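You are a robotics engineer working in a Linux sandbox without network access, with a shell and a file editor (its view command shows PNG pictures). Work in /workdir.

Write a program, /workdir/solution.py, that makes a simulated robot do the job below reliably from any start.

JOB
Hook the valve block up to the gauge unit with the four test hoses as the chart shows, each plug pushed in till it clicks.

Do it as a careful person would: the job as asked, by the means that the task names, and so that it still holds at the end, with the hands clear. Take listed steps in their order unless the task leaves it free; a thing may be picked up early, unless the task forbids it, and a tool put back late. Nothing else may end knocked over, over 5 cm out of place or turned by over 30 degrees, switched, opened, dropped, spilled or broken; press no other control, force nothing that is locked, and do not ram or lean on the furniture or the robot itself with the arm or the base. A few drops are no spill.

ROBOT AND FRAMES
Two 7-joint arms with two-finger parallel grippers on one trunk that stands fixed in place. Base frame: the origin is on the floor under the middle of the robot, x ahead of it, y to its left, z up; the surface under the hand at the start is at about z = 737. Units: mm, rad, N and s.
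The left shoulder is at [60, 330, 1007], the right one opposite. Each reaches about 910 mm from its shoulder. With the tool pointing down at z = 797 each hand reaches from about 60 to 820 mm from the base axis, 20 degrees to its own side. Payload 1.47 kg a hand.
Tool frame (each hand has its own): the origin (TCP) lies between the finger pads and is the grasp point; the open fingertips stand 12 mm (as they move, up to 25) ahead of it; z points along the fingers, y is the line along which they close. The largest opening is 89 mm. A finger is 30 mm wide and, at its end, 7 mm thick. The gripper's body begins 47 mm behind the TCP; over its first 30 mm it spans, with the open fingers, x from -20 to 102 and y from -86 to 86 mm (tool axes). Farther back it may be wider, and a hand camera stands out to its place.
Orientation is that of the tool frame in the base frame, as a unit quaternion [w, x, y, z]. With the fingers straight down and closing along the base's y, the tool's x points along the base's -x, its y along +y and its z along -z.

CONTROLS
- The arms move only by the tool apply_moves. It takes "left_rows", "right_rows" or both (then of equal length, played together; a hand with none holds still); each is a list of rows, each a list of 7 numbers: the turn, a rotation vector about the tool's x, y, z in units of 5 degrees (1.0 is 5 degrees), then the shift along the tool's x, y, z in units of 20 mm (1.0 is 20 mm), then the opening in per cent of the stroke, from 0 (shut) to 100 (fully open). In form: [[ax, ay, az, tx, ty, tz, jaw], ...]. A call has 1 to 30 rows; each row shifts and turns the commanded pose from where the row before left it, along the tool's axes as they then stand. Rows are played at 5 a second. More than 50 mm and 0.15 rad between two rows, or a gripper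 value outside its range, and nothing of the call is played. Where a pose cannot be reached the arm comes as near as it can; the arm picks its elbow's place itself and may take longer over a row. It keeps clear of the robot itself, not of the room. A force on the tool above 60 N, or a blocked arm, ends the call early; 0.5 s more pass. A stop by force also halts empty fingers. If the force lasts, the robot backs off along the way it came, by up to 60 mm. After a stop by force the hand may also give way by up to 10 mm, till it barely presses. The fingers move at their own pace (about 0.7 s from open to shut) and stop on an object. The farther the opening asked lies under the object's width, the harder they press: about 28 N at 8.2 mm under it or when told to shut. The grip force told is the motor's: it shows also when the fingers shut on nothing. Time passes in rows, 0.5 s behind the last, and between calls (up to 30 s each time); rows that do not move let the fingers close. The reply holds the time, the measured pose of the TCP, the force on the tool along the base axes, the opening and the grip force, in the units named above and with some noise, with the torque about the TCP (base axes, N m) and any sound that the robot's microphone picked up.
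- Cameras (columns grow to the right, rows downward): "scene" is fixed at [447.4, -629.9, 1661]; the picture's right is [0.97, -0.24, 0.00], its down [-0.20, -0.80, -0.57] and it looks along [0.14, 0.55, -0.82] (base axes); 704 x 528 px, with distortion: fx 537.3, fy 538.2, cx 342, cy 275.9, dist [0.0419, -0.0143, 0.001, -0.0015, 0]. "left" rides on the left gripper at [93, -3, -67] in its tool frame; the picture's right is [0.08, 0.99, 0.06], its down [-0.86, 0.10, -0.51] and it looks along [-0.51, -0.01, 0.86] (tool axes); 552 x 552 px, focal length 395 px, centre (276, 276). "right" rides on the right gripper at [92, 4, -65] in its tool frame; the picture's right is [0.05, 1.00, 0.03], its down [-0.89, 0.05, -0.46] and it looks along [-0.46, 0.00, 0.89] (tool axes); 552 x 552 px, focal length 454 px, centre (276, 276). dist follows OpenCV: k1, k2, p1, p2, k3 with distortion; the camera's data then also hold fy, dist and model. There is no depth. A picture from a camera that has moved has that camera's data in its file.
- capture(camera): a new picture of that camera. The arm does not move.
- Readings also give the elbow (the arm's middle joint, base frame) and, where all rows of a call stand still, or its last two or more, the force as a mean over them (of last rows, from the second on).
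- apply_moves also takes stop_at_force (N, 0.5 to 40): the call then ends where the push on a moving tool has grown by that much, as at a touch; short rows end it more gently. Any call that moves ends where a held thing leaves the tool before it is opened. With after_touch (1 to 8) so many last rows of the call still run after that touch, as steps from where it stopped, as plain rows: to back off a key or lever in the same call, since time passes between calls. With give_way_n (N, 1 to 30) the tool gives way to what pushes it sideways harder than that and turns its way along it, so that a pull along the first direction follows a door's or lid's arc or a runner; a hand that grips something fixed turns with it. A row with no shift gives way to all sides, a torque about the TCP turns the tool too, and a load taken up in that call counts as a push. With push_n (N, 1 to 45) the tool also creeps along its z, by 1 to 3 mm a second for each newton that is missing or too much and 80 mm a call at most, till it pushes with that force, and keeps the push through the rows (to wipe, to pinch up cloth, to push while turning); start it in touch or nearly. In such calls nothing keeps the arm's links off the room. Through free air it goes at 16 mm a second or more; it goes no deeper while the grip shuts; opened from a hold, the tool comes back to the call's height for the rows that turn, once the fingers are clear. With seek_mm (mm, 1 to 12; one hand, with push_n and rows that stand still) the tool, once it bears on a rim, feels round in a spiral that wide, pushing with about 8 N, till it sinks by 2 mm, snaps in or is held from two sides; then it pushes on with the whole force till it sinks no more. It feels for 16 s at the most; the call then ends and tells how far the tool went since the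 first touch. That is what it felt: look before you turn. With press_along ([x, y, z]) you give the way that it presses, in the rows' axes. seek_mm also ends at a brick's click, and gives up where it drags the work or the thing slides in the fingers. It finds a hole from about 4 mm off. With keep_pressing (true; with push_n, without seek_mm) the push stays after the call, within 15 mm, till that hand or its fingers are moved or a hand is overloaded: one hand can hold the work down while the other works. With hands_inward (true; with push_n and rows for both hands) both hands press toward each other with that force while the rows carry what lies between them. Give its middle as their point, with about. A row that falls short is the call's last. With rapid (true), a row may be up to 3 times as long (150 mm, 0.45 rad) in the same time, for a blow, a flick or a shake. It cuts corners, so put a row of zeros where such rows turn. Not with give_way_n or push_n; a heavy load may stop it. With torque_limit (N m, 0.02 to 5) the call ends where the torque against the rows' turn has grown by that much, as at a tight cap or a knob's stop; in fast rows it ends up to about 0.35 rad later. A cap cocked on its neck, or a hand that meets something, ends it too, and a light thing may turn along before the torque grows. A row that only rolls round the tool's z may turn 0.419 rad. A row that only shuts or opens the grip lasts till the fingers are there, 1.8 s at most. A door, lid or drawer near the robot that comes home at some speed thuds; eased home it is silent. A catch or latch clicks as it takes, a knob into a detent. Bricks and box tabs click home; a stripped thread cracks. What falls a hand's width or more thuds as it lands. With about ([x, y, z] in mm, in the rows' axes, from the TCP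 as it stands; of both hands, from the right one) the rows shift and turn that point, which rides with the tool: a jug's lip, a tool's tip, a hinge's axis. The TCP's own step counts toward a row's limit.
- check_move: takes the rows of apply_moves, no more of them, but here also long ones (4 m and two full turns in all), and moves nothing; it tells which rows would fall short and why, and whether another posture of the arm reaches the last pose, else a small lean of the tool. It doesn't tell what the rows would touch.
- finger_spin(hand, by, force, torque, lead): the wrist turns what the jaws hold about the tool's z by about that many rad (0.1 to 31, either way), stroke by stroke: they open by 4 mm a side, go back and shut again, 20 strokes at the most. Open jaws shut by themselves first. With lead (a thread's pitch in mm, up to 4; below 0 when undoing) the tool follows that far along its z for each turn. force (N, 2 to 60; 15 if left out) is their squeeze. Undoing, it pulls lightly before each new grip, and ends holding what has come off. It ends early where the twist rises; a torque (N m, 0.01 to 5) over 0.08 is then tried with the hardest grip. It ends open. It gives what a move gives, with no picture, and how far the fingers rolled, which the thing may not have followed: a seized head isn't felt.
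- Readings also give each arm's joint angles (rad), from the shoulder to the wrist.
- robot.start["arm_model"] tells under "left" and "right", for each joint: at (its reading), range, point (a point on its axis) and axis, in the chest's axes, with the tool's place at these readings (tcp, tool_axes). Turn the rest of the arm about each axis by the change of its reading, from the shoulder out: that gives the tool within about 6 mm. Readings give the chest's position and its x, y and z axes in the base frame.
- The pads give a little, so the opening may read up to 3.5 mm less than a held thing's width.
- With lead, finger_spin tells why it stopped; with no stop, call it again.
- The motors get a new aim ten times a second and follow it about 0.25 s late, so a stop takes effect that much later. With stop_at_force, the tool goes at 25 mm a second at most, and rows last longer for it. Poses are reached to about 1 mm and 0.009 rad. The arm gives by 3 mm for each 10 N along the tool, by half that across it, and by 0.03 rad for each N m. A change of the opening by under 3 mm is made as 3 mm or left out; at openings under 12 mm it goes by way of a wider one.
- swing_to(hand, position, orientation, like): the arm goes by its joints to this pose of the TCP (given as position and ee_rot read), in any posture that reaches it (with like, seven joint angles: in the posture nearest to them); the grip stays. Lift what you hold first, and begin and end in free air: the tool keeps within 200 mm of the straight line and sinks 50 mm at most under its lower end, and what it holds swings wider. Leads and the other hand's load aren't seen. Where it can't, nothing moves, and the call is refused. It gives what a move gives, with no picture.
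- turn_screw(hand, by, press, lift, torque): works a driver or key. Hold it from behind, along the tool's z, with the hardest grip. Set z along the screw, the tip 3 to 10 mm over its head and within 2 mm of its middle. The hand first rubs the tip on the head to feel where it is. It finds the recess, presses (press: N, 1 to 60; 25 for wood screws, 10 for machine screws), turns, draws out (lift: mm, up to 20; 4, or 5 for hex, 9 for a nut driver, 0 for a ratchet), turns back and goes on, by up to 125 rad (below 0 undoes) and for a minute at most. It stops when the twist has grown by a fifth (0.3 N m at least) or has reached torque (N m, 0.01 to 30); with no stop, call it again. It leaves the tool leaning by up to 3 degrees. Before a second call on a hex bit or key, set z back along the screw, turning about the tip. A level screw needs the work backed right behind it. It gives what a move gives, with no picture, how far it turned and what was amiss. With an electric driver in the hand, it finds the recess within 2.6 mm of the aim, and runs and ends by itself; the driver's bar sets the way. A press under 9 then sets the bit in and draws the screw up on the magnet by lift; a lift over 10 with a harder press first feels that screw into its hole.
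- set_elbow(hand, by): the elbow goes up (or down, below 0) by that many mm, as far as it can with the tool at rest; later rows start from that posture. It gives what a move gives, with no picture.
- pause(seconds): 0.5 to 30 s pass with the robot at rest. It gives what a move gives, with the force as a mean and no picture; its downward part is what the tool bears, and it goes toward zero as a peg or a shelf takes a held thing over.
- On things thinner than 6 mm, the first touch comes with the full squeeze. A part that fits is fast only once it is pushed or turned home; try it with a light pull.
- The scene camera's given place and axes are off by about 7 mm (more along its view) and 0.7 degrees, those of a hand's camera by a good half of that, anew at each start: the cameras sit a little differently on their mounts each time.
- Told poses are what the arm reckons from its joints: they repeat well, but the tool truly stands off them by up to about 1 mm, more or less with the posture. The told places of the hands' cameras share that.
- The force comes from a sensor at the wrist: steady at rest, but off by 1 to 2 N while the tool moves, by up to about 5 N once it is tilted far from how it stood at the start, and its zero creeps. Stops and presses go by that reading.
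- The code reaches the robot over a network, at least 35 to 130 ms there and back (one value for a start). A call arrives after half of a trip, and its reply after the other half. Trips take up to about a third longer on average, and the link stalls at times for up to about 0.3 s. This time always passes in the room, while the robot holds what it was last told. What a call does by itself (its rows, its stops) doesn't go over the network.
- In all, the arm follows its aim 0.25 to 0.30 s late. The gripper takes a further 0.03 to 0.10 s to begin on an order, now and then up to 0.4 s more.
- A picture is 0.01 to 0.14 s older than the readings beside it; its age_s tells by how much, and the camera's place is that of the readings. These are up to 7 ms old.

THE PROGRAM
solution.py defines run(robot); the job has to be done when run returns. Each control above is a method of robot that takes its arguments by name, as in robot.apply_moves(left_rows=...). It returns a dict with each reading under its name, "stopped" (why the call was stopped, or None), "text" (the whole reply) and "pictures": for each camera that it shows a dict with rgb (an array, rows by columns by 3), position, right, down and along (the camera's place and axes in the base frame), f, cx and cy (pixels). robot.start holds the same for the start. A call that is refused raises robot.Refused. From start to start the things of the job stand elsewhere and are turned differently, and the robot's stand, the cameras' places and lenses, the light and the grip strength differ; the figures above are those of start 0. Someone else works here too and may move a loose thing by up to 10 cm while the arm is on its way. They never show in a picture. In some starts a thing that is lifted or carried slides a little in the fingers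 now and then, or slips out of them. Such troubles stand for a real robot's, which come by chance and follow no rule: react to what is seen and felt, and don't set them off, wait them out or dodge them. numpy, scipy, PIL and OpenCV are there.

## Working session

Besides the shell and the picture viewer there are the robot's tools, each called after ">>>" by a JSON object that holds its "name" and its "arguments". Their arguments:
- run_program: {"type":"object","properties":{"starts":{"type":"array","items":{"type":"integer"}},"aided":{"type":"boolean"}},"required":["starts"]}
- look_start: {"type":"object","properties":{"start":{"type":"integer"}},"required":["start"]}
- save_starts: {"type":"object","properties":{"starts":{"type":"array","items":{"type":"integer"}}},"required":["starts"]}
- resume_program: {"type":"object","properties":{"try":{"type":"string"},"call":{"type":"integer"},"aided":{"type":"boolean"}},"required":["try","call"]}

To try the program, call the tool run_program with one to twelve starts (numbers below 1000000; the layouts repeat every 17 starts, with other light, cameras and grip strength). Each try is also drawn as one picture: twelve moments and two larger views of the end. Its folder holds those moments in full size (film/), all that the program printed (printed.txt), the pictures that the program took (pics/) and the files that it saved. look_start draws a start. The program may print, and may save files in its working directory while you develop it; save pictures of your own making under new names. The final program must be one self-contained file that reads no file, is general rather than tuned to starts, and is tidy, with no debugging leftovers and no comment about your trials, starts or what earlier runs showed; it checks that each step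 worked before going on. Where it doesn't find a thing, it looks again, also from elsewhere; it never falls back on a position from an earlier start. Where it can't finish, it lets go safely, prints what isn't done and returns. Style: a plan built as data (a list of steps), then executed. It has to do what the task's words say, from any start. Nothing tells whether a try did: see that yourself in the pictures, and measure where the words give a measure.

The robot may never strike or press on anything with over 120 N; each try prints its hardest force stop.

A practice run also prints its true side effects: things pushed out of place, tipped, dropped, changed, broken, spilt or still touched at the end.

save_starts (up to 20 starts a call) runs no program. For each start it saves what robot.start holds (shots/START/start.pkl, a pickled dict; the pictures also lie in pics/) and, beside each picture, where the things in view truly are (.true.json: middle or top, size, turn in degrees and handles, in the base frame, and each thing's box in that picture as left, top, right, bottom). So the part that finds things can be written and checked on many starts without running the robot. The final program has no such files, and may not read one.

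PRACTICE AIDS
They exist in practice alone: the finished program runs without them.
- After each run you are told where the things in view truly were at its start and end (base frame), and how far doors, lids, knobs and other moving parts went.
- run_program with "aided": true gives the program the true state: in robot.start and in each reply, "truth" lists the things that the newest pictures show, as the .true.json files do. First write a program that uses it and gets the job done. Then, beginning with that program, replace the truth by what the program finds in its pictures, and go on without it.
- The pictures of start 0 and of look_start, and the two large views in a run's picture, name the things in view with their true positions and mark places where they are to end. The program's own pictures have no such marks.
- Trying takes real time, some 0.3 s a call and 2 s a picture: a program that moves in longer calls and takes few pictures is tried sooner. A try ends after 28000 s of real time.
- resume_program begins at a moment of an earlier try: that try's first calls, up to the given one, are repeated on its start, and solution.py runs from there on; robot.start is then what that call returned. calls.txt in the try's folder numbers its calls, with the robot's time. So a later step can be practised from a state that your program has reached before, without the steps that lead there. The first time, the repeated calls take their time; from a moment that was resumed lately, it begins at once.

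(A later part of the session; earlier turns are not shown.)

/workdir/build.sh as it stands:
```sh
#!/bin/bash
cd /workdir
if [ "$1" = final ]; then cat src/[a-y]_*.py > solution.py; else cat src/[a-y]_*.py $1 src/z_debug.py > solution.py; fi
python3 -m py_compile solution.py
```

```bash
cd /workdir && cat src/h_workplace.py src/j_plan.py
```

```text
# ---------------------------------------------------------------- the workplace

class Workplace:
    """What has been seen of the bench, and the moves that keep clear of what stands on it.

    A hose end is named (colour, unit). It is `entered` while it may be in its port, `seated` once it has clicked.
    """

    def __init__(self, robot):
        self.robot = robot
        self.arms = {kind: Arm(robot, HAND_OF[kind]) for kind in (BLOCK, GAUGE)}
        for kind, arm in self.arms.items():
            arm.other = self.arms[OTHER[kind]]
        self.rest_height = min(arm.home.place[2] for arm in self.arms.values())
        self.panels, self.labels, self.wiring, self.loose = {}, {}, {}, {}
        self.entered, self.seated = set(), set()
        self.edge, self.first_places, self.gauge_lost = None, {}, False

    @property
    def scale(self):
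        return float(np.mean([panel.scale for panel in self.panels.values()])) if self.panels else 1.0

    @property
    def bench(self):
        return float(np.mean([panel.bench for panel in self.panels.values()]))

    @property
    def time(self):
        return max(arm.reading["time_s"] for arm in self.arms.values())

    def unit_boxes(self):
        """The two units and the plugs that sit in them."""
        boxes = [box for panel in self.panels.values() for box in unit_boxes(panel)]
        for colour, kind in self.entered:
            panel = self.panels[kind]
            boxes.append(Box(panel.port(self.wiring[colour, kind]), panel.yaw,
                             self.scale * np.array([-45, -8, -8]), self.scale * np.array([0, 8, 8])))
        return boxes

    def obstacles(self):
        """The units, the chart behind them and the furniture beyond the bench's right edge."""
        back = max(panel.middle[0] for panel in self.panels.values()) + 125
        boxes = [Box(np.array([back, 0, self.bench]), 0.0, np.array([0, -500, 0]), np.array([200, 300, 500]))]
        if self.edge:
            boxes += [Box(*self.edge, np.array([-500, -500, 0]), np.array([500, -gap, height]))
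                      for gap, height in ((8, 165), (50, 320), (140, 450))]
        return self.unit_boxes() + boxes

    def on_bench(self, points, slack=0.0):
        """Whether points lie well within the bench's edges."""
        right = self.edge[0][1] + 10 if self.edge else self.panels[GAUGE].middle[1] - 260
        left = self.panels[BLOCK].middle[1] + 205
        return (points[..., 0] > BENCH_FRONT - slack) & (right - slack < points[..., 1]) & (points[..., 1] < left + slack)

    def clear(self, path, opening, margin=8.0):
        return clearance(self.obstacles(), poses_along(path, 15.0, 8.0), opening) > margin

    def raised(self, pose):
        """The pose lifted until all of the hand is above the units."""
        lowest = (pose.place + hand_points(30) @ pose.axes.T)[:, 2].min()
        return pose.moved(UP * max(0.0, self.bench + 190 - lowest)) if self.panels else pose

    def travel(self, arm, goal):
        """Moves the empty hand, wide open: straight if that is clear, else over everything."""
        if arm.opening < STROKE:
            arm.go(self.raised(arm.pose))
            arm.opening = STROKE
        if self.panels and not self.clear([arm.pose, goal], arm.opening, 15.0):
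            arm.go(self.raised(arm.pose), self.raised(goal), goal)
        else:
            arm.go(goal)

    def park(self, arm):
        rest = Pose(np.array([420.0, arm.shoulder[1], self.rest_height]), 90.0 * arm.side)
        if np.linalg.norm(arm.pose.place - rest.place) > 5:
            arm.move(self.raised(arm.pose))
            arm.opening = STROKE
            arm.rest(rest)

    def call(self, kind):
        """The arm that serves a unit, with the other one out of its way."""
        self.park(self.arms[OTHER[kind]])
        return self.arms[kind]

    def front_views(self, kind):
        """Pictures toward a unit's face, or toward its side of the bench, from one place after another."""
        arm = self.call(kind)
        x, y = self.panels[kind].middle[:2] if kind in self.panels else (730.0, 150.0 * arm.side)
        for back, outward, pitch in ((270, 0, 30), (290, 120, 30), (290, -120, 30), (350, 0, 35), (230, 50, 25)):
            goal = Pose(np.array([x - back, y + outward * arm.side, arm.shoulder[2] - 45.0]), 4.0 * arm.side, pitch)
            self.travel(arm, goal)
            yield arm.look()

    def search_unit(self, kind):
        """Looks along the bench until it sees all four ports of a unit."""
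        for view in self.front_views(kind):
            panel = panel_by_labels(view, self.panels[kind]) if self.gauge_lost else find_panel(view, kind, self.scale)
            if panel:
                return view, panel
        raise StepFailed(f"the {kind} was not found")

    def measure_unit(self, kind):
        """Measures a unit from several sides, which also tells how the camera sits on its hand."""
        arm = self.arms[kind]
        view, panel = self.search_unit(kind)
        sightings = [(view, track_panel(view, panel)[1])]
        self.labels[kind] = label_glyphs(view, panel)
        for distance, *angles in ((250, 12, 30, 0), (290, 40, 28, 0), (300, 70, 5, -42), (290, 15, 6, 0), (390, 20, 18, 0)):
            arm.go(arm.viewpoint(panel.middle + 20 * UP, distance, *angles))
            view = arm.look()
            tracked, seen = track_panel(view, panel, 20.0)
            if len(seen) >= 6:
                sightings.append((view, seen))
                panel = tracked
        panel, mount, error = calibrate(panel, sightings)
        if len(sightings) < 4 or error > 2.0:
            raise StepFailed(f"the views of the {kind} do not agree")
        self.panels[kind], self.first_places[kind], arm.mount = panel, panel.middle, mount

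    def follow_gauge(self, view):
        """The gauge unit stands loose, so its place is measured anew from its ports."""
        panel, seen = track_panel(view, self.panels[GAUGE], 14.0, (30.0, 0.1, 2.0))
        self.gauge_lost = len(seen) < 2
        if not self.gauge_lost:
            self.panels[GAUGE] = panel

    def watch_gauge(self, view):
        """Checks in a view from above that the gauge unit's yellow top is still where it was."""
        panel = self.panels[GAUGE]
        top = plane_grid(panel.middle + panel.scale * (42 * panel.inward + 100 * UP),
                         panel.scale * panel.rightward, panel.scale * panel.inward, 144, 36, 4.0)
        shown = view.shows(top, 2) & (view.sample(top, view.fingers) < 0.01)
        if shown.sum() > 150 and is_yellow(view.sample(top))[shown].mean() < 0.85:
            self.gauge_lost = True

    def find_gauge(self):
        view, self.panels[GAUGE] = self.search_unit(GAUGE)
        self.follow_gauge(view)
        if self.gauge_lost:
            raise StepFailed("the gauge unit's ports were not found")

    def read_chart(self):
        arm = self.call(GAUGE)
        middle = np.mean([panel.middle for panel in self.panels.values()], axis=0)
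        for back, aside, up, pitch in ((200, -20, 315, 50), (230, -70, 350, 45), (230, 40, 330, 52), (170, -20, 290, 55)):
            self.travel(arm, Pose(middle + [-back, aside, up], -4.0, pitch))
            chart = find_chart(arm.look())
            self.wiring = chart and match_chart(chart, self.labels)
            if self.wiring:
                return
        raise StepFailed("the chart could not be read")

    def bench_map(self, arm, middle, half_size):
        view = arm.look()
        self.watch_gauge(view)
        hidden = view.fingers | cover(view, [box.corners() for box in self.unit_boxes()], 1)
        return BenchMap(view, hidden, np.append(middle[:2], self.bench + PLUG_RADIUS * self.scale), half_size, self.scale)

    def overview(self, arm, middle, distance=470.0, pitch=-20.0):
        """The map of the bench about a point, seen from high above."""
        middle = np.append(middle[:2], self.bench)
        pose = self.raised(arm.viewpoint(middle, distance, 90.0, pitch))
        poses = (pose.moved(step * np.array([-4.0, -10.0 * arm.side, 4.0])) for step in range(25))
        pose = next((pose for pose in poses if clearance(self.obstacles(), [pose], STROKE) > 16), None)
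        if pose is None:
            raise StepFailed("there is no room to look from")
        self.travel(arm, pose)
        return self.bench_map(arm, middle, (0.66 * distance,) * 2)

    def overviews(self, kind):
        """Maps of a unit's side of the bench, from one place after another."""
        if self.gauge_lost:
            self.find_gauge()
        arm = self.call(kind)
        for back, outward, pitch in ((160, 80, -20), (70, 130, -12), (320, 60, -20),
                                     (330, -190, -24), (150, -120, -24), (240, 170, -12)):
            yield self.overview(arm, self.panels[kind].middle + [-back, outward * arm.side, 0], pitch=pitch)

    def survey_hoses(self, kind):
        """Notes where the loose plugs on a unit's side lie, and where the bench ends."""
        wanted = {(colour, kind) for colour in COLOURS} - self.entered
        for bench_map in itertools.islice(self.overviews(kind), 3):
            if kind == GAUGE and not self.edge:
                self.edge = bench_map.right_edge(self.panels[GAUGE].port(3)[1] - 60)
            for key in sorted(wanted):
                plugs = self.own_plugs(bench_map, *key, SURE_PLUG)
                if plugs:
                    self.loose[key] = plugs[0]
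                    wanted.remove(key)
            if not wanted and (self.edge or kind == BLOCK):
                return

    def last_seen(self, colour, kind):
        """The plug of a hose end as it sits in its port or was last seen, or None."""
        if (colour, kind) not in self.entered:
            return self.loose.get((colour, kind))
        panel = self.panels[kind]
        return Plug(colour, panel.port(self.wiring[colour, kind]) - (TIP - NIPPLE) * self.scale * panel.inward, panel.inward)

    def own_plugs(self, bench_map, colour, kind, least):
        """The plugs in a map that may be the end of a hose that belongs to a unit, likeliest first."""
        side = self.arms[kind].side
        sure = [plug for each in COLOURS for plug in bench_map.plugs(each) if plug.score > SURE_PLUG]
        plugs = [plug for plug in bench_map.plugs(colour) if plug.score > SURE_PLUG
                 or plug.score > least and all(np.linalg.norm(plug.middle - other.middle) > 25 for other in sure)]
        plugs, other = [plug for plug in plugs if self.on_bench(plug.middle, 40.0)], OTHER[kind]
        if (colour, other) in self.entered:
            return plugs
        if len(plugs) > 1 and plugs[1].score > SURE_PLUG:
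            self.loose[colour, other], own = sorted(plugs[:2], key=lambda plug: side * plug.middle[1])
            return [own]
        border = (self.panels[BLOCK].port(3)[1] + self.panels[GAUGE].port(0)[1]) / 2
        end = self.last_seen(colour, other)
        return [plug for plug in plugs if (side * (plug.middle[1] - border) > 0 if end is None
                                           else np.linalg.norm(plug.middle - end.middle) > 60)]

    def examine(self, arm, guess):
        """Looks at a plug from close above; returns it with the map, or None where it is no plug."""
        bench_map = self.overview(arm, guess.middle, 300.0, -24.0)
        for plug in bench_map.plugs(guess.colour):
            reach = 130 if plug.score > SURE_PLUG else 15
            if plug.score > LIKELY_PLUG and np.linalg.norm(plug.middle - guess.middle) < reach:
                fitted = fit_sleeve(bench_map.view, plug, self.scale, (1.5, 1.5, 0.5, 4, 1))
                if plug.score > SURE_PLUG or fitted.score > 0.7:
                    return fitted, bench_map
        return None

    def follow_hose(self, colour, kind, maps):
        """Traces a hose from its end at a unit, from one map into the next, for as far as it shows on the bench."""
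        maps = [next(self.overviews(kind)), *maps]
        for plug in self.own_plugs(maps[0], colour, kind, SURE_PLUG)[:1]:
            self.loose[colour, kind] = plug
        plug = self.last_seen(colour, kind)
        hose = max((bench_map.hose_of(plug) for bench_map in maps), key=len) if plug else ()
        if len(hose) < 8:
            raise StepFailed(f"the {colour} hose was not found")
        for _ in range(3):
            onward = max((bench_map.trace(colour, hose[-3], hose[-3] - hose[-6]) for bench_map in maps), key=len)
            hose = max(hose, np.concatenate([hose[:-3], onward]), key=len)
        return np.array([*hose[:8], *itertools.takewhile(lambda point: self.on_bench(point, 45.0), hose[8:])])

    def inspect(self, kind):
        """Returns the plugs that show in a unit's ports, by colour; an end whose port is empty counts as loose again."""
        arm, found = self.call(kind), {}
        unseen = {colour for colour in COLOURS if (colour, kind) in self.entered}
        for yaw, pitch in ((10, -8), (60, -12), (90, -20)):
            if not unseen:
                break
            if kind == GAUGE and self.gauge_lost:
                self.find_gauge()
            panel = self.panels[kind]
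            self.travel(arm, self.raised(arm.viewpoint(panel.middle + (30 - 1.3 * yaw) * panel.inward, 380, yaw, pitch)))
            view = arm.look()
            self.watch_gauge(view)
            for colour in sorted(unseen):
                plug = fit_sleeve(view, self.last_seen(colour, kind), self.scale, (4, 2.5, 0.5, 2, 1))
                if plug.score > 0.55:
                    found[colour] = plug
                    unseen.remove(colour)
        for view in itertools.islice(self.front_views(kind), 2 if unseen else 0):
            rings = measure_marks(view, self.panels[kind], 6.0)
            out = {(colour, kind) for colour in unseen if self.wiring[colour, kind] in rings}
            self.entered -= out
            self.seated -= out
        return found


# ---------------------------------------------------------------- plan

@dataclass
class Step:
    """A method of Job with its arguments. The plan ends where a vital step has failed at every try."""
    action: str
    arguments: tuple = ()
    tries: int = 2
    vital: bool = False


SURVEY = [Step("measure_unit", (BLOCK,), vital=True), Step("measure_unit", (GAUGE,), vital=True),
          Step("read_chart", vital=True), Step("survey_hoses", (GAUGE,)), Step("survey_hoses", (BLOCK,))]
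INSPECTION = [Step("inspect", (GAUGE,)), Step("inspect", (BLOCK,)), Step("clear_hands")]
CLOSING = [Step("go_home")]
HOSE_ENDS = list(itertools.product(COLOURS, (GAUGE, BLOCK)))
ROUNDS, TIME_ALLOWED = 3, 3600.0


def plan_clearing(job):
    """The plugs to be brought into the open while both ends of their hoses are still loose."""
    return ([Step("fetch_up", end) for end in HOSE_ENDS if end not in job.loose]
            + [Step("draw_out", end, tries=3) for end in HOSE_ENDS if job.hemmed_in(*end)])


def plan_connections(job, kind):
    """The connections still to be made at a unit, in an order that leaves room round each plug when its turn comes."""
    spots = {colour: plug.middle for (colour, end), plug in job.loose.items() if end == kind}

    def hindrance(order):
        cost = 0.0
        for number, colour in enumerate(order):
            later = [spots[other] for other in order[number + 1:] if other in spots]
            cost += sum(burial(job.panels[kind], job.wiring[colour, kind], spot) for spot in later)
            cost += sum(colour in spots and np.linalg.norm(spot - spots[colour]) < 30 for spot in later) ** 2
        return cost

    colours = [colour for colour in COLOURS if (colour, kind) not in job.seated]
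    return [Step("connect", (colour, kind, job.wiring[colour, kind]), tries=3)
            for colour in min(itertools.permutations(colours), key=hindrance)]


def execute(job, plan):
    """Carries out the steps in turn; returns False if a vital one could not be done.

    A picture that shows too little to compute with fails its step like any other trouble.
    """
    troubles = (StepFailed, job.robot.Refused, ValueError, IndexError, cv2.error)
    for step in plan:
        for _ in range(step.tries):
            try:
                getattr(job, step.action)(*step.arguments)
                break
            except troubles as trouble:
                print(f"{step.action}{step.arguments}: {trouble}")
                with contextlib.suppress(*troubles):
                    job.clear_hands()
        else:
            if step.vital:
                return False
    return True


def run(robot):
    job = Job(robot)
    wanted = set(HOSE_ENDS)
    if execute(job, SURVEY):
        execute(job, plan_clearing(job))
        for _ in range(ROUNDS):
            if job.seated != wanted and job.time < TIME_ALLOWED:
                execute(job, plan_connections(job, BLOCK) + [Step("survey_hoses", (GAUGE,))])
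                execute(job, plan_connections(job, GAUGE) + INSPECTION)
    execute(job, CLOSING)
    for colour, kind in sorted(wanted - job.seated):
        print(f"Not done: the {colour} hose is not plugged into the {kind}.")
    if job.seated == wanted:
        print("All eight plugs have clicked into the ports that the chart shows.")
```

```bash
cd /workdir && sed -n 1,260p src/i_job.py
```

```text
# ---------------------------------------------------------------- handling

LIGHT_FIT, FIRM_FIT, MOST_FORCE = 11.0, 20.0, 46.0
SIDEWAYS_GIVE, SAG = 0.27, 0.12
BRACE_FORCE, TAUT_FORCE, HOLDING_FORCE = 45.0, 7.0, 13.0
# One aim at a port after another: (mm to the right, mm up, the push that the port's mouth may take).
AIMS = ((0, 0.4, LIGHT_FIT), (0, 1.6, LIGHT_FIT), (0, 0.4, FIRM_FIT), (1.5, 0.4, FIRM_FIT), (-1.5, 0.4, FIRM_FIT),
        (0, -1.2, FIRM_FIT), (0, 3.0, FIRM_FIT), (0, -2.7, FIRM_FIT))


class Job(Workplace):
    """The steps of the job."""

    def __init__(self, robot):
        super().__init__(robot)
        self.tried, self.missed = [], []
        self.anchor, self.leash = None, 0.0

    def has_room(self, arm, grip):
        """Whether the hand can come down to a grip without meeting anything."""
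        if arm.slack(grip.pose) < 12 or arm.twist(grip.pose) < -16:
            return False
        if grip.on_hose and not self.on_bench(grip.point):
            return False
        way = [grip.above(height) for height in (0, 25, 50, 80)]
        return (clearance(self.obstacles(), [*way, *grip.hoist], grip.opening) > 3
                and self.clear([way[-1], self.raised(way[-1])], grip.opening, 3.0))

    def hemmed_in(self, colour, kind):
        """Whether a hose end was not seen, or lies where no plain grip on its plug has room."""
        arm, plug = self.arms[kind], self.loose.get((colour, kind))
        grips = plug_grips(arm, plug, self.bench, self.scale) if plug else ()
        return not any(self.has_room(arm, grip) for grip in grips if grip.cost < PLAIN_GRIP)

    def choose_grip(self, arm, grips, bench_map, clutter):
        """The cheapest grip that has room and that the arm can reach, or None."""
        def cost(grip):
            repeats = sum(np.linalg.norm(grip.point - old.point) < 12 and angle_between(grip.pose.axes, old.pose.axes) < 12
                          for old in self.tried)
            misses = sum(np.linalg.norm(grip.point - old.point) < 20 for old in self.missed)
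            overhang = grip.point[0] < BENCH_FRONT
            return grip.cost + 0.6 * crowding(grip, bench_map, clutter) + 30 * repeats + 30 * misses ** 2 + 150 * overhang

        clutter = clutter.astype(np.float32)
        for grip in itertools.islice((grip for grip in sorted(grips, key=cost) if self.has_room(arm, grip)), 60):
            if arm.can_follow(self.raised(grip.above(80)), grip.above(80), grip.pose, *grip.hoist):
                return grip
        return None

    def grip_for(self, arm, plug, close_map, wide_map):
        """A grip on a plug, or else on its hose as near to it as there is room."""
        for bench_map in (close_map, wide_map):
            hose = bench_map.hose_of(plug)
            grips = list(hose_grips(arm, hose, self.bench, self.scale))
            if bench_map is close_map:
                grips += plug_grips(arm, plug, self.bench, self.scale)
            grip = self.choose_grip(arm, grips, bench_map, bench_map.clutter(plug, hose))
            if grip:
                return grip
        return None

    def grip_on_hose(self, colour, kind, maps):
        """A grip for a plug that is out of sight or out of reach. The place where its hose ends stands in for the plug."""
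        hose = self.follow_hose(colour, OTHER[kind], maps)[::-1]
        bench_map = max(maps, key=lambda bench_map: bench_map.at(bench_map.valid, hose[:40]).sum())
        over_floor = ~self.on_bench(hose, -25.0) & (bench_map.at(bench_map.level, hose) < 0.6)
        hose = hose[min(np.argmin(over_floor), len(hose) - 6):]
        arm, end = self.call(kind), Plug(colour, hose[0], unit(hose[0] - hose[5]))
        unseen = max(0.0, (HOSE_LENGTH - 2 * TAIL) * self.scale - 5.0 * len(hose))
        grips = [replace(grip, behind=grip.behind + unseen)
                 for grip in hose_grips(arm, hose, self.bench, self.scale) if grip.behind > 60]
        if not self.on_bench(end.middle, -30.0):
            grips = [hoisting(grip, end) for grip in grips] + [replace(grip, cost=grip.cost + 50) for grip in grips]
        grip = self.choose_grip(arm, grips, bench_map, bench_map.clutter(end, hose))
        if grip is None:
            raise StepFailed(f"no loose {colour} plug was found that can be taken")
        return end, grip

    def find_grip(self, colour, kind):
        """Looks from one place after another; returns a loose plug, a grip for it and a map of the bench."""
        arm, maps, seen = self.arms[kind], [], None
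        for overview in self.overviews(kind):
            maps.append(overview)
            guesses = [] if seen else self.own_plugs(overview, colour, kind, SURE_PLUG if len(maps) == 1 else LIKELY_PLUG)
            seen = seen or next(filter(None, (self.examine(arm, guess) for guess in guesses[:2])), None)
            if self.gauge_lost:
                raise StepFailed("the gauge unit has moved")
            if seen:
                self.loose[colour, kind] = seen[0]
                grip = self.grip_for(arm, *seen, overview)
                if grip:
                    return seen[0], grip, maps[0]
        return *self.grip_on_hose(colour, kind, maps), maps[0]

    def take(self, kind, plug, grip):
        """Closes the fingers on a grip and lifts; returns where the plug should sit in the tool's axes.

        It notes how far from the hose's other end the hand may go: a loose end may be drawn along a little.
        """
        arm = self.arms[kind]
        self.anchor = self.last_seen(plug.colour, OTHER[kind])
        self.leash = HOSE_LENGTH * self.scale - grip.behind + (-40 if (plug.colour, OTHER[kind]) in self.entered else 130)
        self.tried.append(grip)
        arm.opening = grip.opening
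        arm.go(self.raised(grip.above(80)), grip.above(80), grip.above(22))
        arm.move(grip.above(-5), step=2.5, stop_at_force=4.0)
        short = arm.read("position")[2] - grip.pose.place[2]
        size = 2 * self.scale * (HOSE_RADIUS if grip.on_hose else PLUG_RADIUS)
        if short > 7 or not max(size - 3.5, 0.8) < arm.grip(0.0) < size + 3.5:
            self.missed.append(grip)
            self.let_go(arm, grip.opening)
            raise StepFailed("the fingers did not close on it")
        held, arm.held_width = held_by(plug, arm.measured()), arm.read("width")
        arm.move(lifted(arm.pose, 20), step=10.0)
        arm.check_hold()
        if grip.hoist and not arm.tow(grip.hoist, TAUT_FORCE):
            arm.go(grip.above(30))
            raise StepFailed("the hose is caught under the bench's edge")
        return Plug(plug.colour, held.middle * [1, 0, 1], unit(held.axis * [1, 0, 1]))

    def stretch(self, point):
        """How far a point lies from the other end of the hose that is held."""
        return np.linalg.norm(point - self.anchor.middle) if self.anchor else 0.0

    def let_go(self, arm, opening):
        arm.grip(opening)
        arm.go(lifted(arm.pose, 80), step=25.0)

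    def low_way(self, start, goal):
        """A way to carry what is held low over the bench, turning it where there is room."""
        front, ways = min(panel.middle[0] for panel in self.panels.values()) - 190, []
        for share in (0.5, 0.0, 1.0):
            via = start.place + share * (goal.place - start.place)
            via[0] = min(via[0], front)
            before, after = replace(start, place=via), replace(goal, place=via)
            ways += [[after, goal], [before, goal], [before, after, goal]]
        ways = [[goal], *ways, [self.raised(start), self.raised(goal), goal]]
        margin = min(8.0, clearance(self.obstacles(), [start, goal], 15) - 1)
        for way in ways:
            if self.clear([start, *way], 15, margin):
                return way
        raise StepFailed("there is no clear way to carry the plug")

    def carry(self, arm, goal):
        """Lifts what is held and takes it to a pose; frees its hose where that holds it back."""
        for freed in (False, True):
            start = lifted(arm.pose, max(0.0, self.bench + 95 - arm.pose.place[2]))
            if arm.tow([start, *self.low_way(start, goal)], TAUT_FORCE):
                return arm.go(goal)
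            if not freed:
                self.free_hose(arm)
        raise StepFailed("the hose holds the plug back")

    def way_out(self, arm):
        """The poses that lead what is held toward the robot and then out to this arm's side of the bench."""
        inner = max(arm.side * self.panels[GAUGE].middle[1], -90.0)
        outer = max(arm.side * panel.middle[1] for panel in self.panels.values()) + 170
        boxes = self.obstacles()

        def allowed(pose):
            return clearance(boxes, [pose], 15) > 1 and self.stretch(pose.place) < self.leash

        for spare in (0, 50, 100, 200):
            corners = [replace(arm.pose, place=np.array([BENCH_FRONT + ahead, arm.side * aside, self.bench + 85]))
                       for ahead, aside in ((0, inner + spare), (45, outer))]
            if arm.can_follow(*corners):
                return list(itertools.takewhile(allowed, poses_along([arm.pose, *corners], 15.0, 8.0)))
        return []

    def toward_gauge(self, arm):
        return unit((self.panels[GAUGE].middle - arm.pose.place) * [1, 1, 0])

    def tighten(self, arm, way):
        """Pulls the held hose taut; returns False if it comes along to the way's end instead."""
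        for _ in range(8):
            if arm.pull() @ self.toward_gauge(arm) < 4 and arm.tow(way_from(arm.pose, way), TAUT_FORCE):
                return False
            missing = HOLDING_FORCE - np.linalg.norm(arm.pull())
            if abs(missing) < 2.5:
                return True
            arm.shift(-1.2 * max(missing, -HOLDING_FORCE) * self.toward_gauge(arm), step=5.0)
            arm.check_hold()
        raise StepFailed("the hose neither comes free nor stays taut")

    def free_hose(self, arm):
        """Draws a caught hose toward the robot. If it sticks, the other hand tilts the gauge unit off it.

        The taut hose keeps the unit's foot from sliding away. The unit leans far enough once it takes much less push.
        A hose that has risen with it drops out when slackened.
        """
        way = self.way_out(arm)
        if not way or arm.tow(way, TAUT_FORCE):
            return
        way, hardest = [pose.moved((self.bench + 50 - pose.place[2]) * UP) for pose in way], 0.0
        with self.at_gauge_edge(arm.other) as tilts:
            for tilt in tilts:
                arm.other.move(tilt, step=3.0)
                push = np.linalg.norm(arm.other.pull())
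                hardest = max(hardest, push) if np.linalg.norm(arm.pull()) > TAUT_FORCE else 0.0
                if push < 0.65 * hardest and hardest > TAUT_FORCE:
                    break
                if not self.tighten(arm, way):
                    return
            arm.tow([arm.pose.moved(50 * self.toward_gauge(arm))], 2 * HOLDING_FORCE)
            arm.tow(way_from(arm.pose, way), TAUT_FORCE)

    @contextlib.contextmanager
    def at_gauge_edge(self, arm):
        """Brings a hand to the gauge unit's upper edge, between two dials, and gives the poses that lean it back a little.

        They end before the unit could slide far from its place. Afterwards the hand eases it down again.
        """
        panel = self.panels[GAUGE]
        spot = panel.middle + self.scale * (84 * UP - arm.side * PORT_PITCH[GAUGE] * panel.rightward)
        arc = unit(panel.inward + 0.6 * UP)
        touch = Pose(spot, arm.wrist_yaw(yaw_of(arm.shoulder - spot)), -55.0)
        hand = hand_points(0) @ touch.axes.T
        touch = touch.moved(-hand[np.argmax(hand @ panel.inward)])
        way = [self.raised(touch.moved(-60 * panel.inward)), touch.moved(-12 * arc - 25 * panel.inward)]
        if not arm.can_follow(*way, touch):
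            yield []
            return
        arm.opening = 0.0
        arm.go(*way)
        self.gauge_lost = True
        try:
            yield [touch.moved(reach * arc) for reach in range(-12, 55, 6)
                   if (panel.middle + reach * arc - self.first_places[GAUGE]) @ panel.inward < 48]
        finally:
            arm.move(touch.moved(-12 * arc), way[-1], step=2.0)
            arm.shift(-30 * panel.inward, step=15.0)
            self.park(arm)

    def free_place(self, kind, plug, grip, overview):
        """The hand's pose for laying a plug down in the open, turned so that it can be taken well."""
        arm, panel, boxes = self.arms[kind], self.panels[kind], self.obstacles()
        free = overview.plain & ~overview.clutter(plug, overview.hose_of(plug)[:10 + int(grip.behind / 5)])
        room = ndimage.distance_transform_edt(free).astype(np.float32)
        spare = HOSE_LENGTH * self.scale - max(grip.behind, 0) - 50
        facings = () if grip.on_hose else (40, 65, 90, 115, 140)
        turns = [wrap(arm.side * facing - yaw_of(plug.axis)) for facing in facings]
        turns = [turn for turn in turns if -15 < arm.side * (grip.pose.yaw + turn) < 295] or [0.0]
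        inmost, places = -280 if grip.on_hose else -80, []
        for back, outward, turn in itertools.product(range(90, 391, 20), range(inmost, 201, 20), turns):
            spot = np.append(panel.middle[:2] + [-back, arm.side * outward], grip.point[2])
            if arm.side * spot[1] < -110 or (kind == BLOCK and outward > 140):
                continue
            end = dragged(plug.middle, grip.point, spot, grip.behind) if grip.on_hose else spot
            body = end + np.outer([-15, 0, 15], heading(yaw_of(plug.axis) + turn))
            cramped = (4 * max(0, 32 - overview.at(room, body).min()) + 2 * max(0, 20 - overview.at(room, spot))
                       + 2 * max(0, 100 - min(box.distance(end) for box in boxes)))
            effort = 0.15 * np.linalg.norm(spot - grip.point) + 0.2 * abs(turn)
            unchanged = 2 * max(0, 30 - np.linalg.norm(end - plug.middle))
            folded = 0.0 if grip.on_hose else 0.6 * max(0, (plug.middle - end) @ plug.axis - 20)
            remote = 2 * max(0, BENCH_FRONT + 60 - end[0]) + max(0, -60 - arm.side * end[1])
            stretched = 1.5 * max(0, self.stretch(spot) - spare)
            places.append((cramped + effort + unchanged + folded + remote + stretched, spot, grip.pose.yaw + turn))
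        for _, spot, yaw in sorted(places, key=lambda place: place[0]):
            pose = pinch_pose(spot, spot[2] - self.bench, yaw, grip.pose.pitch, 0, grip.opening)
            way = [pose.moved(height * UP) for height in (0, 50, 100)]
```

```bash
cd /workdir && sed -n 260,502p src/i_job.py; cat src/z_debug.py; cat tt.sh ev.sh
```

```text
            way = [pose.moved(height * UP) for height in (0, 50, 100)]
            if arm.slack(pose) > 20 and clearance(boxes, way, grip.opening) > 15:
                return pose
        raise StepFailed("there is no free place for the plug")

    def lay_down(self, arm, pose, grip):
        """Lays a plug down, or drags it there by its hose."""
        self.carry(arm, pose.moved(65 * UP + 0.3 * (grip.pose.place - pose.place) if grip.on_hose else 45 * UP))
        arm.go(pose.moved(18 * UP))
        arm.move(pose.moved(-6 * UP), step=3.0, stop_at_force=4.0)
        self.let_go(arm, 30.0)

    def fetch_up(self, colour, kind):
        """Looks for a hose end that was not seen and, if it hangs over the bench's edge, lays it on the bench."""
        plug, grip, overview = self.find_grip(colour, kind)
        if grip.hoist:
            self.loose[colour, kind] = plug
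            self.take(kind, plug, grip)
            self.lay_down(self.arms[kind], self.free_place(kind, plug, grip, overview), grip)
            if self.find_grip(colour, kind)[1].hoist:
                raise StepFailed("its plug still hangs over the edge")

    def draw_out(self, colour, kind):
        """Pulls a hose by its other end until the plug for a unit has come away from the units."""
        arm, other = self.arms[OTHER[kind]], (colour, OTHER[kind])
        if not self.hemmed_in(colour, kind):
            return
        plug, grip, overview = self.find_grip(*other)
        self.take(OTHER[kind], plug, grip)
        self.loose.pop((colour, kind), None)
        self.free_hose(arm)
        shift = (arm.pose.place - grip.pose.place) * [1, 1, 0]
        plug, grip = replace(plug, middle=plug.middle + shift), replace(grip, point=grip.point + shift)
        self.lay_down(arm, self.free_place(OTHER[kind], plug, grip, overview), grip)
        self.survey_hoses(OTHER[kind])
        self.survey_hoses(kind)
        if self.hemmed_in(colour, kind):
            raise StepFailed("its plug has not come into the open")

    def in_hand(self, arm, view, held):
        """Measures the held plug anew, in the tool's axes."""
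        arm.check_hold()
        now = arm.measured()
        return held_by(fit_rims(view, carried(held, now), self.scale, (1.0, 1.0, 2.0, 1.0, 8.0)), now)

    def port_pose(self, panel, port, held, gap):
        """The pose that lines the held plug up with a port, its tip `gap` mm in front of it."""
        pitch = np.degrees(np.arctan2(held.axis[2], -held.axis[0]))
        pose = Pose(panel.port(port) - gap * panel.inward, panel.yaw, pitch)
        return pose.moved(-pose.axes @ (held.middle + TIP * self.scale * held.axis))

    def sits_well(self, panel, port, held):
        """Whether the plug, held like this, can be pushed home without the hand meeting the unit."""
        home = self.port_pose(panel, port, held, -NIPPLE * self.scale)
        firm = held.middle[2] < fingertip(15) and held.middle[0] > -14
        return held.score > 0.5 and firm and 4 < home.pitch < 26 and clearance(unit_boxes(panel), [home], 15) > 2.5

    def brace_poses(self, port, busy):
        """Poses with the left fingertips on the gauge unit's top, clear of the other hand, nearest the port first."""
        arm, panel = self.arms[BLOCK], self.panels[GAUGE]
        other = cKDTree(np.concatenate([pose.place + hand_points(30) @ pose.axes.T for pose in busy]))
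        hand, case, options = hand_points(0)[::4], unit_boxes(panel)[0], []
        for aside, depth in itertools.product(range(-138, 113, 10), (20, 45, 68)):
            spot = panel.middle + self.scale * (depth * panel.inward + aside * panel.rightward + 100 * UP)
            offset, here = abs((spot - panel.port(port)) @ panel.rightward), []
            for yaw, lean in itertools.product(range(85, 150, 5), (50, 62, 70)):
                pose = Pose(spot, yaw, -lean)
                pose = pose.moved(-pose.axes @ [-15, 0, fingertip(0)])
                if offset < 170 and arm.slack(pose) > 8:
                    points = pose.place + hand @ pose.axes.T
                    gap = other.query(points, distance_upper_bound=50)[0].min()
                    if gap > 13 and case.distance(points[hand[:, 2] < -45]).min() > 10:
                        here.append((max(offset, 15) - min(gap, 30) - 0.3 * min(arm.slack(pose), 30), pose))
            options += sorted(here, key=lambda option: option[0])[:1]
        return [pose for _, pose in sorted(options, key=lambda option: option[0])]

    @contextlib.contextmanager
    def braced(self, kind, port, busy):
        """Holds the loose gauge unit against the push: the left hand presses on its top and draws back a little."""
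        if kind != GAUGE:
            yield
            return
        arm = self.arms[BLOCK]
        arm.opening = 0.0
        ways = ([self.raised(pose.moved(-90 * pose.axes[:, 2])), pose.moved(50 * UP), pose]
                for pose in self.brace_poses(port, busy))
        way = next((way for way in ways if arm.can_follow(*way)), None)
        if way is None:
            raise StepFailed("the left hand can't reach the gauge unit")
        back = unit(arm.shoulder - way[-1].place)
        down = unit((back[2] + 0.08) * back * [1, 1, 0] - UP)
        arm.go(*way[:2])
        # With its elbow out to the side the stretched arm is stiffer against the press.
        arm.set_elbow(max(arm.read("elbow")[2] - 60, arm.shoulder[2]))
        arm.go(way[1], way[2].moved(14 * UP))
        try:
            if not arm.shift(-28 * UP, step=3.0, stop_at_force=5.0):
                raise StepFailed("the left hand did not meet the gauge unit")
            arm.shift(19 * down, step=8.0)
            arm.move(arm.pose, push_n=BRACE_FORCE, press_along=(down @ arm.pose.axes).tolist(), keep_pressing=True)
            self.robot.pause(seconds=1.0)
            yield
        finally:
            arm.shift(-70 * down, step=18.0)
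            arm.pose = arm.measured()
            arm.move(way[0], way[0])
            arm.pose = arm.measured()
            self.park(arm)

    def push(self, arm, inward, zero, start, reach, fit=LIGHT_FIT):
        """Pushes on in short steps and yields sideways, so that the plug doesn't jam; returns the last depth and push.

        It ends at the click, `reach` mm past `start`, or where the force is too high for the depth.
        The depth counts from the other hand, which follows the unit that it holds.
        """
        start = start - arm.other.read("position")
        for _ in range(40):
            force = arm.read("force") - zero
            push, depth = -float(force @ inward), float((arm.read("position") - arm.other.read("position") - start) @ inward)
            if arm.clicked or depth > reach or push > (fit if depth < 3.0 else MOST_FORCE):
                break
            arm.shift(2.8 * (inward + SAG * (push > 1.5) * UP) + SIDEWAYS_GIVE * (force + push * inward), step=10.0)
        arm.move(arm.measured())
        return depth, push

    def enter_port(self, arm, kind, port, held):
        """Aims the plug at the port by sight and pushes it in as far as the fingers' hold allows.

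        Returns the plug as it then lies, or None where it did not find its way in.
        """
        for right, up, fit in AIMS:
            view = arm.look()
            held, panel = self.in_hand(arm, view, held), sighted(view, self.panels[kind])
            if not self.sits_well(panel, port, held):
                break
            mouth = self.port_pose(panel, port, held, 0.0).moved(right * panel.rightward + up * UP)
            arm.settle_at(mouth.moved(-9 * panel.inward), mouth.moved(-2.5 * panel.inward))
            arm.clicked = False
            depth, _ = self.push(arm, panel.inward, arm.read("force"), mouth.place, NIPPLE * self.scale + 4, fit)
            if depth > 3.0 or arm.clicked:
                self.entered.add((held.colour, kind))
                return carried(held if arm.clicked else self.in_hand(arm, arm.look(), held), arm.measured())
            arm.go(mouth.moved(-10 * panel.inward), mouth.moved(-12 * panel.inward + 15 * UP))
        return None

    def shoulder_pose(self, panel, plug, pitch):
        """The pose with the fingertips on either side of the hose, just behind a plug's sleeve."""
        pose = Pose(plug.middle - (SLEEVE / 2 * self.scale + 3) * panel.inward - 2.5 * UP, panel.yaw, pitch)
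        return pose.moved(-pose.axes @ [-15, 0, fingertip(7)])

    def push_by_shoulder(self, arm, panel, behind):
        """Pushes a plug that is part way in from behind its sleeve, where the fingers can't slide on it.

        Where the gauge unit gives way to a slow push, a brisk one lets the unit's own weight hold against it.
        """
        arm.grip(21.0)
        arm.go(behind, step=12.0)
        zero, arm.clicked = arm.read("force"), False
        if arm.grip(2 * HOSE_RADIUS * self.scale + 2.5) > 1.5 * PLUG_RADIUS * self.scale:
            return
        reach = NIPPLE * self.scale + 6
        depth, push = self.push(arm, panel.inward, zero, behind.place - 3 * panel.inward, reach)
        if panel.kind == GAUGE and depth > reach and push > TAUT_FORCE:
            self.gauge_lost = True
            for stride in (24.0, 30.0):
                if not arm.clicked:
                    arm.shift(-11 * panel.inward, step=11.0)
                    way = [arm.pose.moved(length * (panel.inward + 0.04 * UP)) for length in (stride, 2 * stride, 20)]
                    arm.move(*way, step=45.0)
                    arm.move(arm.measured())

    def leave_port(self, arm, key):
        if arm.clicked:
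            self.seated.add(key)
        arm.grip(28.0)
        arm.go(arm.pose.moved(20 * UP - 15 * self.panels[key[1]].inward), step=15.0)

    def insert(self, arm, kind, port, held):
        """Plugs in what is held. Returns False, with the plug still in hand, if it has to be taken anew."""
        outlook = self.port_pose(self.panels[kind], min(max(port, 1), 2) if kind == GAUGE else port, held, 45.0)
        self.carry(arm, outlook.moved((85 if kind == GAUGE else 45) * UP))
        view = arm.look()
        held = self.in_hand(arm, view, held)
        if kind == GAUGE:
            self.follow_gauge(view)
        panel = self.panels[kind]
        if (kind == GAUGE and self.gauge_lost) or not self.sits_well(panel, port, held):
            return False
        ready = self.port_pose(panel, port, held, 12.0)
        arm.go(ready.moved(25 * UP - 25 * panel.inward), ready.moved(15 * UP), step=25.0)
        with self.braced(kind, port, [arm.pose, ready.moved(28 * panel.inward)]):
            plug = self.enter_port(arm, kind, port, held)
            if plug is None:
                return False
            if not arm.clicked:
                self.push_by_shoulder(arm, panel, self.shoulder_pose(panel, plug, arm.pose.pitch))
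            self.leave_port(arm, (held.colour, kind))
        arm.go(arm.pose.moved(50 * UP - 40 * panel.inward))
        return True

    def finish(self, arm, kind, port, plug):
        """Pushes home a plug that was left part way in."""
        panel = self.panels[kind]
        behind = self.shoulder_pose(panel, plug, PLUG_PITCH)
        arm.opening = 21.0
        arm.go(self.raised(behind), behind.moved(25 * UP))
        with self.braced(kind, port, [arm.pose, behind.moved(35 * panel.inward)]):
            self.push_by_shoulder(arm, panel, behind)
            self.leave_port(arm, (plug.colour, kind))
        arm.go(arm.pose.moved(50 * UP - 40 * panel.inward))

    def connect(self, colour, kind, port):
        """Brings one end of a hose to its port, laying it down first where it can't be taken well."""
        arm, key = self.arms[kind], (colour, kind)
        for _ in range(4):
            plug = self.inspect(kind).get(colour) if key in self.entered else None
            if plug:
                self.finish(arm, kind, port, plug)
            else:
                plug, grip, overview = self.find_grip(colour, kind)
                held = self.take(kind, plug, grip)
                if not (grip.direct and self.insert(arm, kind, port, held)):
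                    self.lay_down(arm, self.free_place(kind, plug, grip, overview), grip)
            if key in self.seated:
                return
        raise StepFailed("the plug did not go in")

    def clear_hands(self):
        """Sets down what a hand still holds and brings both hands to their rests."""
        for arm in self.arms.values():
            if arm.opening == 0 and arm.read("width") > 1:
                arm.shift(UP * (self.bench + 22 - arm.pose.place[2]), step=5.0, stop_at_force=4.0)
            if arm.opening < 28:
                arm.grip(28.0)
            self.park(arm)

    def go_home(self):
        """Brings the empty hands back to where they stood at the beginning."""
        self.clear_hands()
        for arm in self.arms.values():
            arm.move(arm.home)




# ---- development wrapper
import pickle, time, traceback
np.set_printoptions(suppress=True, precision=1, linewidth=200)
_LOG = []; _TR = open("trace.txt", "w"); _N = [0, 0.0]
def _t(*a):
    print(*a, file=_TR); _TR.flush()
def _fmt(x):
    if isinstance(x, Plug): return f"Plug({x.colour} {x.middle} ax{np.round(x.axis*100)} s{x.score:.2f})"
    if isinstance(x, Pose): return f"Pose({x.place} {x.angles})"
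    if isinstance(x, Grip): return f"Grip({_fmt(x.pose)} w{x.opening:.0f} b{x.behind:.0f} {'DIRECT' if x.direct else 'HOIST' if x.hoist else 'RELAY'} c{x.cost:.0f})"
    if isinstance(x, Panel): return f"Panel({x.middle} y{x.yaw:.1f} s{x.scale:.3f})"
    if isinstance(x, (View, BenchMap, Workplace)): return f"#{getattr(getattr(x,'view',x),'n','')}"
    if isinstance(x, Arm): return x.name
    if isinstance(x, dict): return str(list(x))[:60]
    if isinstance(x, (tuple, list)): return "(" + " ".join(_fmt(y) for y in x[:5]) + ")"
    if isinstance(x, float): return f"{x:.2f}"
    return str(x)[:70]
def _wrap(owner, name, args=False):
    f = owner[name] if isinstance(owner, dict) else getattr(owner, name, None)
    if f is None: return
    def g(*a, **k):
        if args: _t(f"[{_N[0]}] >> {name}", _fmt(a))
        try: r = f(*a, **k)
        except Exception as e:
            _t(f"[{_N[0]}] !! {name}", repr(e)[:200]); raise
        if r is not None: _t(f"[{_N[0]}] == {name}", _fmt(r))
        return r
    if isinstance(owner, dict): owner[name] = g
    else: setattr(owner, name, g)
for _n in ("calibrate", "sighted"): _wrap(globals(), _n)
for _n in ("examine", "grip_on_hose", "choose_grip", "take", "in_hand", "sits_well", "free_place", "enter_port", "push", "insert", "sight_port", "is_seated", "follow_gauge"): _wrap(Job, _n)
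for _n in ("connect", "lay_down", "find_gauge", "finish", "push_by_shoulder", "inspect", "free_hose", "at_gauge_edge", "draw_out", "fetch_up"): _wrap(Job, _n, True)
_wrap(BenchMap, "right_edge")
_look = Arm.look
def _look2(self):
    v = _look(self); v.n = _N[0]; _LOG.append(dict(n=_N[0], hand=self.name, mount=self.mount.copy(), pic=self.robot.pic, reading={k: x for k, x in self.reading.items() if k not in ("pictures", "truth")}, truth=self.robot.truth)); return v
Arm.look = _look2
_FITS = []
def _logfit(f):
    def g(view, guess, scale, spread):
        r = f(view, guess, scale, spread); _FITS.append((f.__name__, view.n, vars(guess), scale, spread, vars(r)))
        if spread[0] == 4: _t(f"[{_N[0]}] == seated?", _fmt(r), r.middle - guess.middle)
        return r
    return g
fit_rims = _logfit(fit_rims); fit_sleeve = _logfit(fit_sleeve)
class _Proxy:
    def __init__(s, r): s._r = r; s.start = r.start; s.Refused = r.Refused
    def __getattr__(s, name):
        def call(**k):
            if _N[1] > globals().get("_CAP", 1400): raise RuntimeError("dev time cap")
            r = getattr(s._r, name)(**k); _N[0] += 1
            if name == "capture":
                s.pic = r["pictures"][k["camera"]]; s.truth = r.get("truth"); _t(f"  {_N[0]} pic {k['camera']}")
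            elif name == "check_move": _t(f"  {_N[0]} check", r["text"][:150])
            else:
                h = k.get("hand") or ("right" if "right_rows" in k else "left"); _N[1] = r["time_s"]
                odd = [l[:110] for l in r["text"].split("\n") if not l.startswith(("left_", "right_", "chest", "time_s")) and "joints allow" not in l and not l.startswith("stops so far")]
                _t(f"  {_N[0]} t{r['time_s']:.0f} {name[:5]} {h[0]} n{len(k.get(h + '_rows', []))} {r[h + '_position']} F{r[h + '_force']} w{r[h + '_width']} e{r[h + '_elbow'][2]:.0f} q{np.array(r[h + '_joint angles'])}", *odd, *([f"O{r[o + '_position']}{r[o + '_force']}" for o in ["left" if h == "right" else "right"] if np.linalg.norm(r[o + "_force"]) > 4]))
            return r
        return call
_JOB = []; _init = Job.__init__
def _init2(self, robot): _init(self, robot); _JOB.append(self)
Job.__init__ = _init2
_run = run
def run(robot):
    t = time.time(); p = _Proxy(robot)
    try: _run(p)
    except Exception: print("DEV CAP" if _N[1] > globals().get("_CAP", 1400) else traceback.format_exc()[-600:])
    j = _JOB[0]
    for e in _LOG: e["pic"] = dict(e["pic"], rgb=cv2.imencode(".png", e["pic"]["rgb"])[1])
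    pickle.dump(dict(log=_LOG, fits=_FITS, panels={k: vars(v) for k, v in j.panels.items()}, edge=j.edge), open("log.pkl", "wb"))
    print(f"real {time.time() - t:.0f}s cpu {time.process_time():.0f}s")
import builtins
def print(*a, **k):
    if k.get("file") or not (str(a[0]).startswith("Not done") and "_plan" in globals()): builtins.print(*a, **k)
#!/bin/bash
# compact trace
./tr.sh $1 $2 $3 | grep -v "pic\|check\|contextlib\|w88\|w89\|>> lay_down" | sed 's/ t[0-9]* / /; s/ e[0-9][0-9][0-9][0-9]//; s/\([0-9][0-9]\)\.[0-9]/\1/g; s/  */ /g' | cut -c1-${4:-110}
#!/bin/bash
# ev.sh RUN : main events
grep -E '^\[.*(>> connect|!!|choose_grip|free_place|finish|grip_on_hose|sits_well False|>> push_by)' runs/$1/trace.txt | grep -v '!! connect.*\(close on\|slipped\|free place\)' | sed 's/StepFailed//; s/Grip(Pose//; s/  */ /g; s/>> push_by_shoulder.*/shoulder/' | cut -c1-${2:-130}
```

View /workdir/runs/037_start177/film.png

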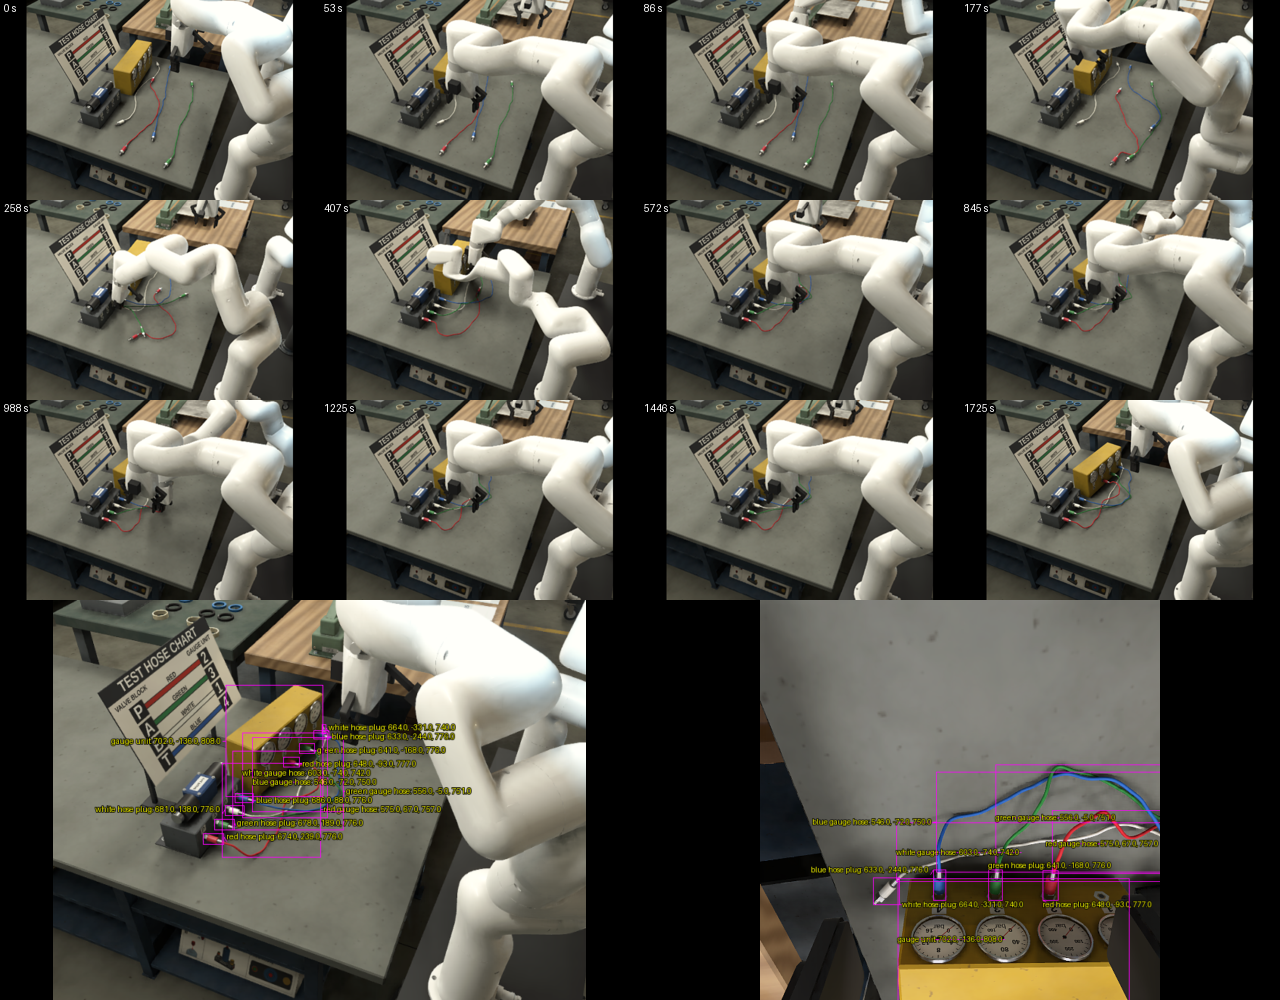

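```bash
cd /workdir && ./build.sh
```

```text
(no output)
```

>>> {"name": "run_program", "arguments": {"starts": [170,177], "aided": true}}

```text
start 170: the program ran to its end; ended at 820 s after 489 calls; force stops 2, the hardest at 65 N; side effects: none; picture: runs/038_start170/film.png
truly, at the start (base frame, mm): red gauge hose middle [629.0, -187.0, 740.0]; red hose plug middle [575.0, 59.0, 744.0], turned 133.0 degrees; red hose plug middle [656.0, -448.0, 744.0], turned 117.0 degrees; green gauge hose middle [449.0, -133.0, 741.0]; green hose plug middle [502.0, 133.0, 744.0], turned 71.0 degrees; green hose plug middle [447.0, -404.0, 744.0], turned 75.0 degrees; white gauge hose middle [681.0, -119.0, 740.0]; white hose plug middle [624.0, 146.0, 744.0], turned 121.0 degrees; white hose plug middle [698.0, -391.0, 744.0], turned 74.0 degrees; blue gauge hose middle [441.0, -49.0, 740.0]; blue hose plug middle [379.0, 210.0, 744.0], turned 84.0 degrees; blue hose plug middle [524.0, -302.0, 744.0], turned 130.0 degrees
truly, at the end (base frame, mm): red gauge hose middle [603.0, -62.0, 751.0]; red hose plug middle [685.0, 128.0, 781.0], turned 18.0 degrees; red hose plug middle [748.0, -189.0, 781.0], turned -89.0 degrees; green gauge hose middle [630.0, -135.0, 762.0]; green hose plug middle [689.0, 77.0, 781.0], turned 50.0 degrees; green hose plug middle [754.0, -265.0, 782.0], turned 2.0 degrees; white gauge hose middle [597.0, -46.0, 753.0]; white hose plug middle [693.0, 27.0, 781.0], turned 20.0 degrees; white hose plug middle [741.0, -113.0, 781.0], turned -142.0 degrees; blue gauge hose middle [649.0, -146.0, 763.0]; blue hose plug middle [697.0, -24.0, 782.0], turned 173.0 degrees; blue hose plug middle [760.0, -340.0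, 781.0], turned 94.0 degrees
connect('red', 'valve block', 0): it slipped out of the fingers
All eight plugs have clicked into the ports that the chart shows.
real 1296s cpu 37s

start 177: the program ran to its end; ended at 641 s after 399 calls; force stops 0; side effects: none; picture: runs/038_start177/film.png
truly, at the start (base frame, mm): red gauge hose middle [529.0, 68.0, 735.0]; red hose plug middle [523.0, 333.0, 740.0], turned 90.0 degrees; red hose plug middle [632.0, -169.0, 740.0], turned 96.0 degrees; green gauge hose middle [362.0, 35.0, 735.0]; green hose plug middle [329.0, 308.0, 740.0], turned 80.0 degrees; green hose plug middle [425.0, -232.0, 740.0], turned 117.0 degrees; white gauge hose middle [638.0, -59.0, 735.0]; white hose plug middle [622.0, 202.0, 740.0], turned 58.0 degrees; white hose plug middle [679.0, -318.0, 740.0], turned 136.0 degrees; blue gauge hose middle [516.0, -61.0, 735.0]; blue hose plug middle [441.0, 206.0, 740.0], turned 106.0 degrees; blue hose plug middle [596.0, -326.0, 740.0], turned 106.0 degrees; gauge unit middle [736.0, -146.0, 808.0], turned -82.0 degrees
truly, at the end (base frame, mm): red gauge hose middle [567.0, 46.0, 748.0]; red hose plug middle [674.0, 239.0, 776.0], turned 16.0 degrees; red hose plug middle [673.0, -116.0, 776.0], turned -83.0 degrees; green gauge hose middle [574.0, -11.0, 753.0]; green hose plug middle [678.0, 188.0, 776.0], turned -55.0 degrees; green hose plug middle [682.0, -191.0, 776.0], turned 172.0 degrees; white gauge hose middle [586.0, -27.0, 752.0]; white hose plug middle [682.0, 138.0, 776.0], turned 28.0 degrees; white hose plug middle [662.0, -41.0, 776.0], turned -170.0 degrees; blue gauge hose middle [576.0, -89.0, 751.0]; blue hose plug middle [686.0, 88.0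, 776.0], turned 19.0 degrees; blue hose plug middle [693.0, -266.0, 777.0], turned 15.0 degrees; gauge unit middle [736.0, -146.0, 808.0], turned -82.0 degrees
truly, parts that move: bag sealer arm turns from -24 (shut) to 0 (open) degrees: -24 at the start, -24 to -24 on the way, -24 at the end
All eight plugs have clicked into the ports that the chart shows.
real 883s cpu 39s
```

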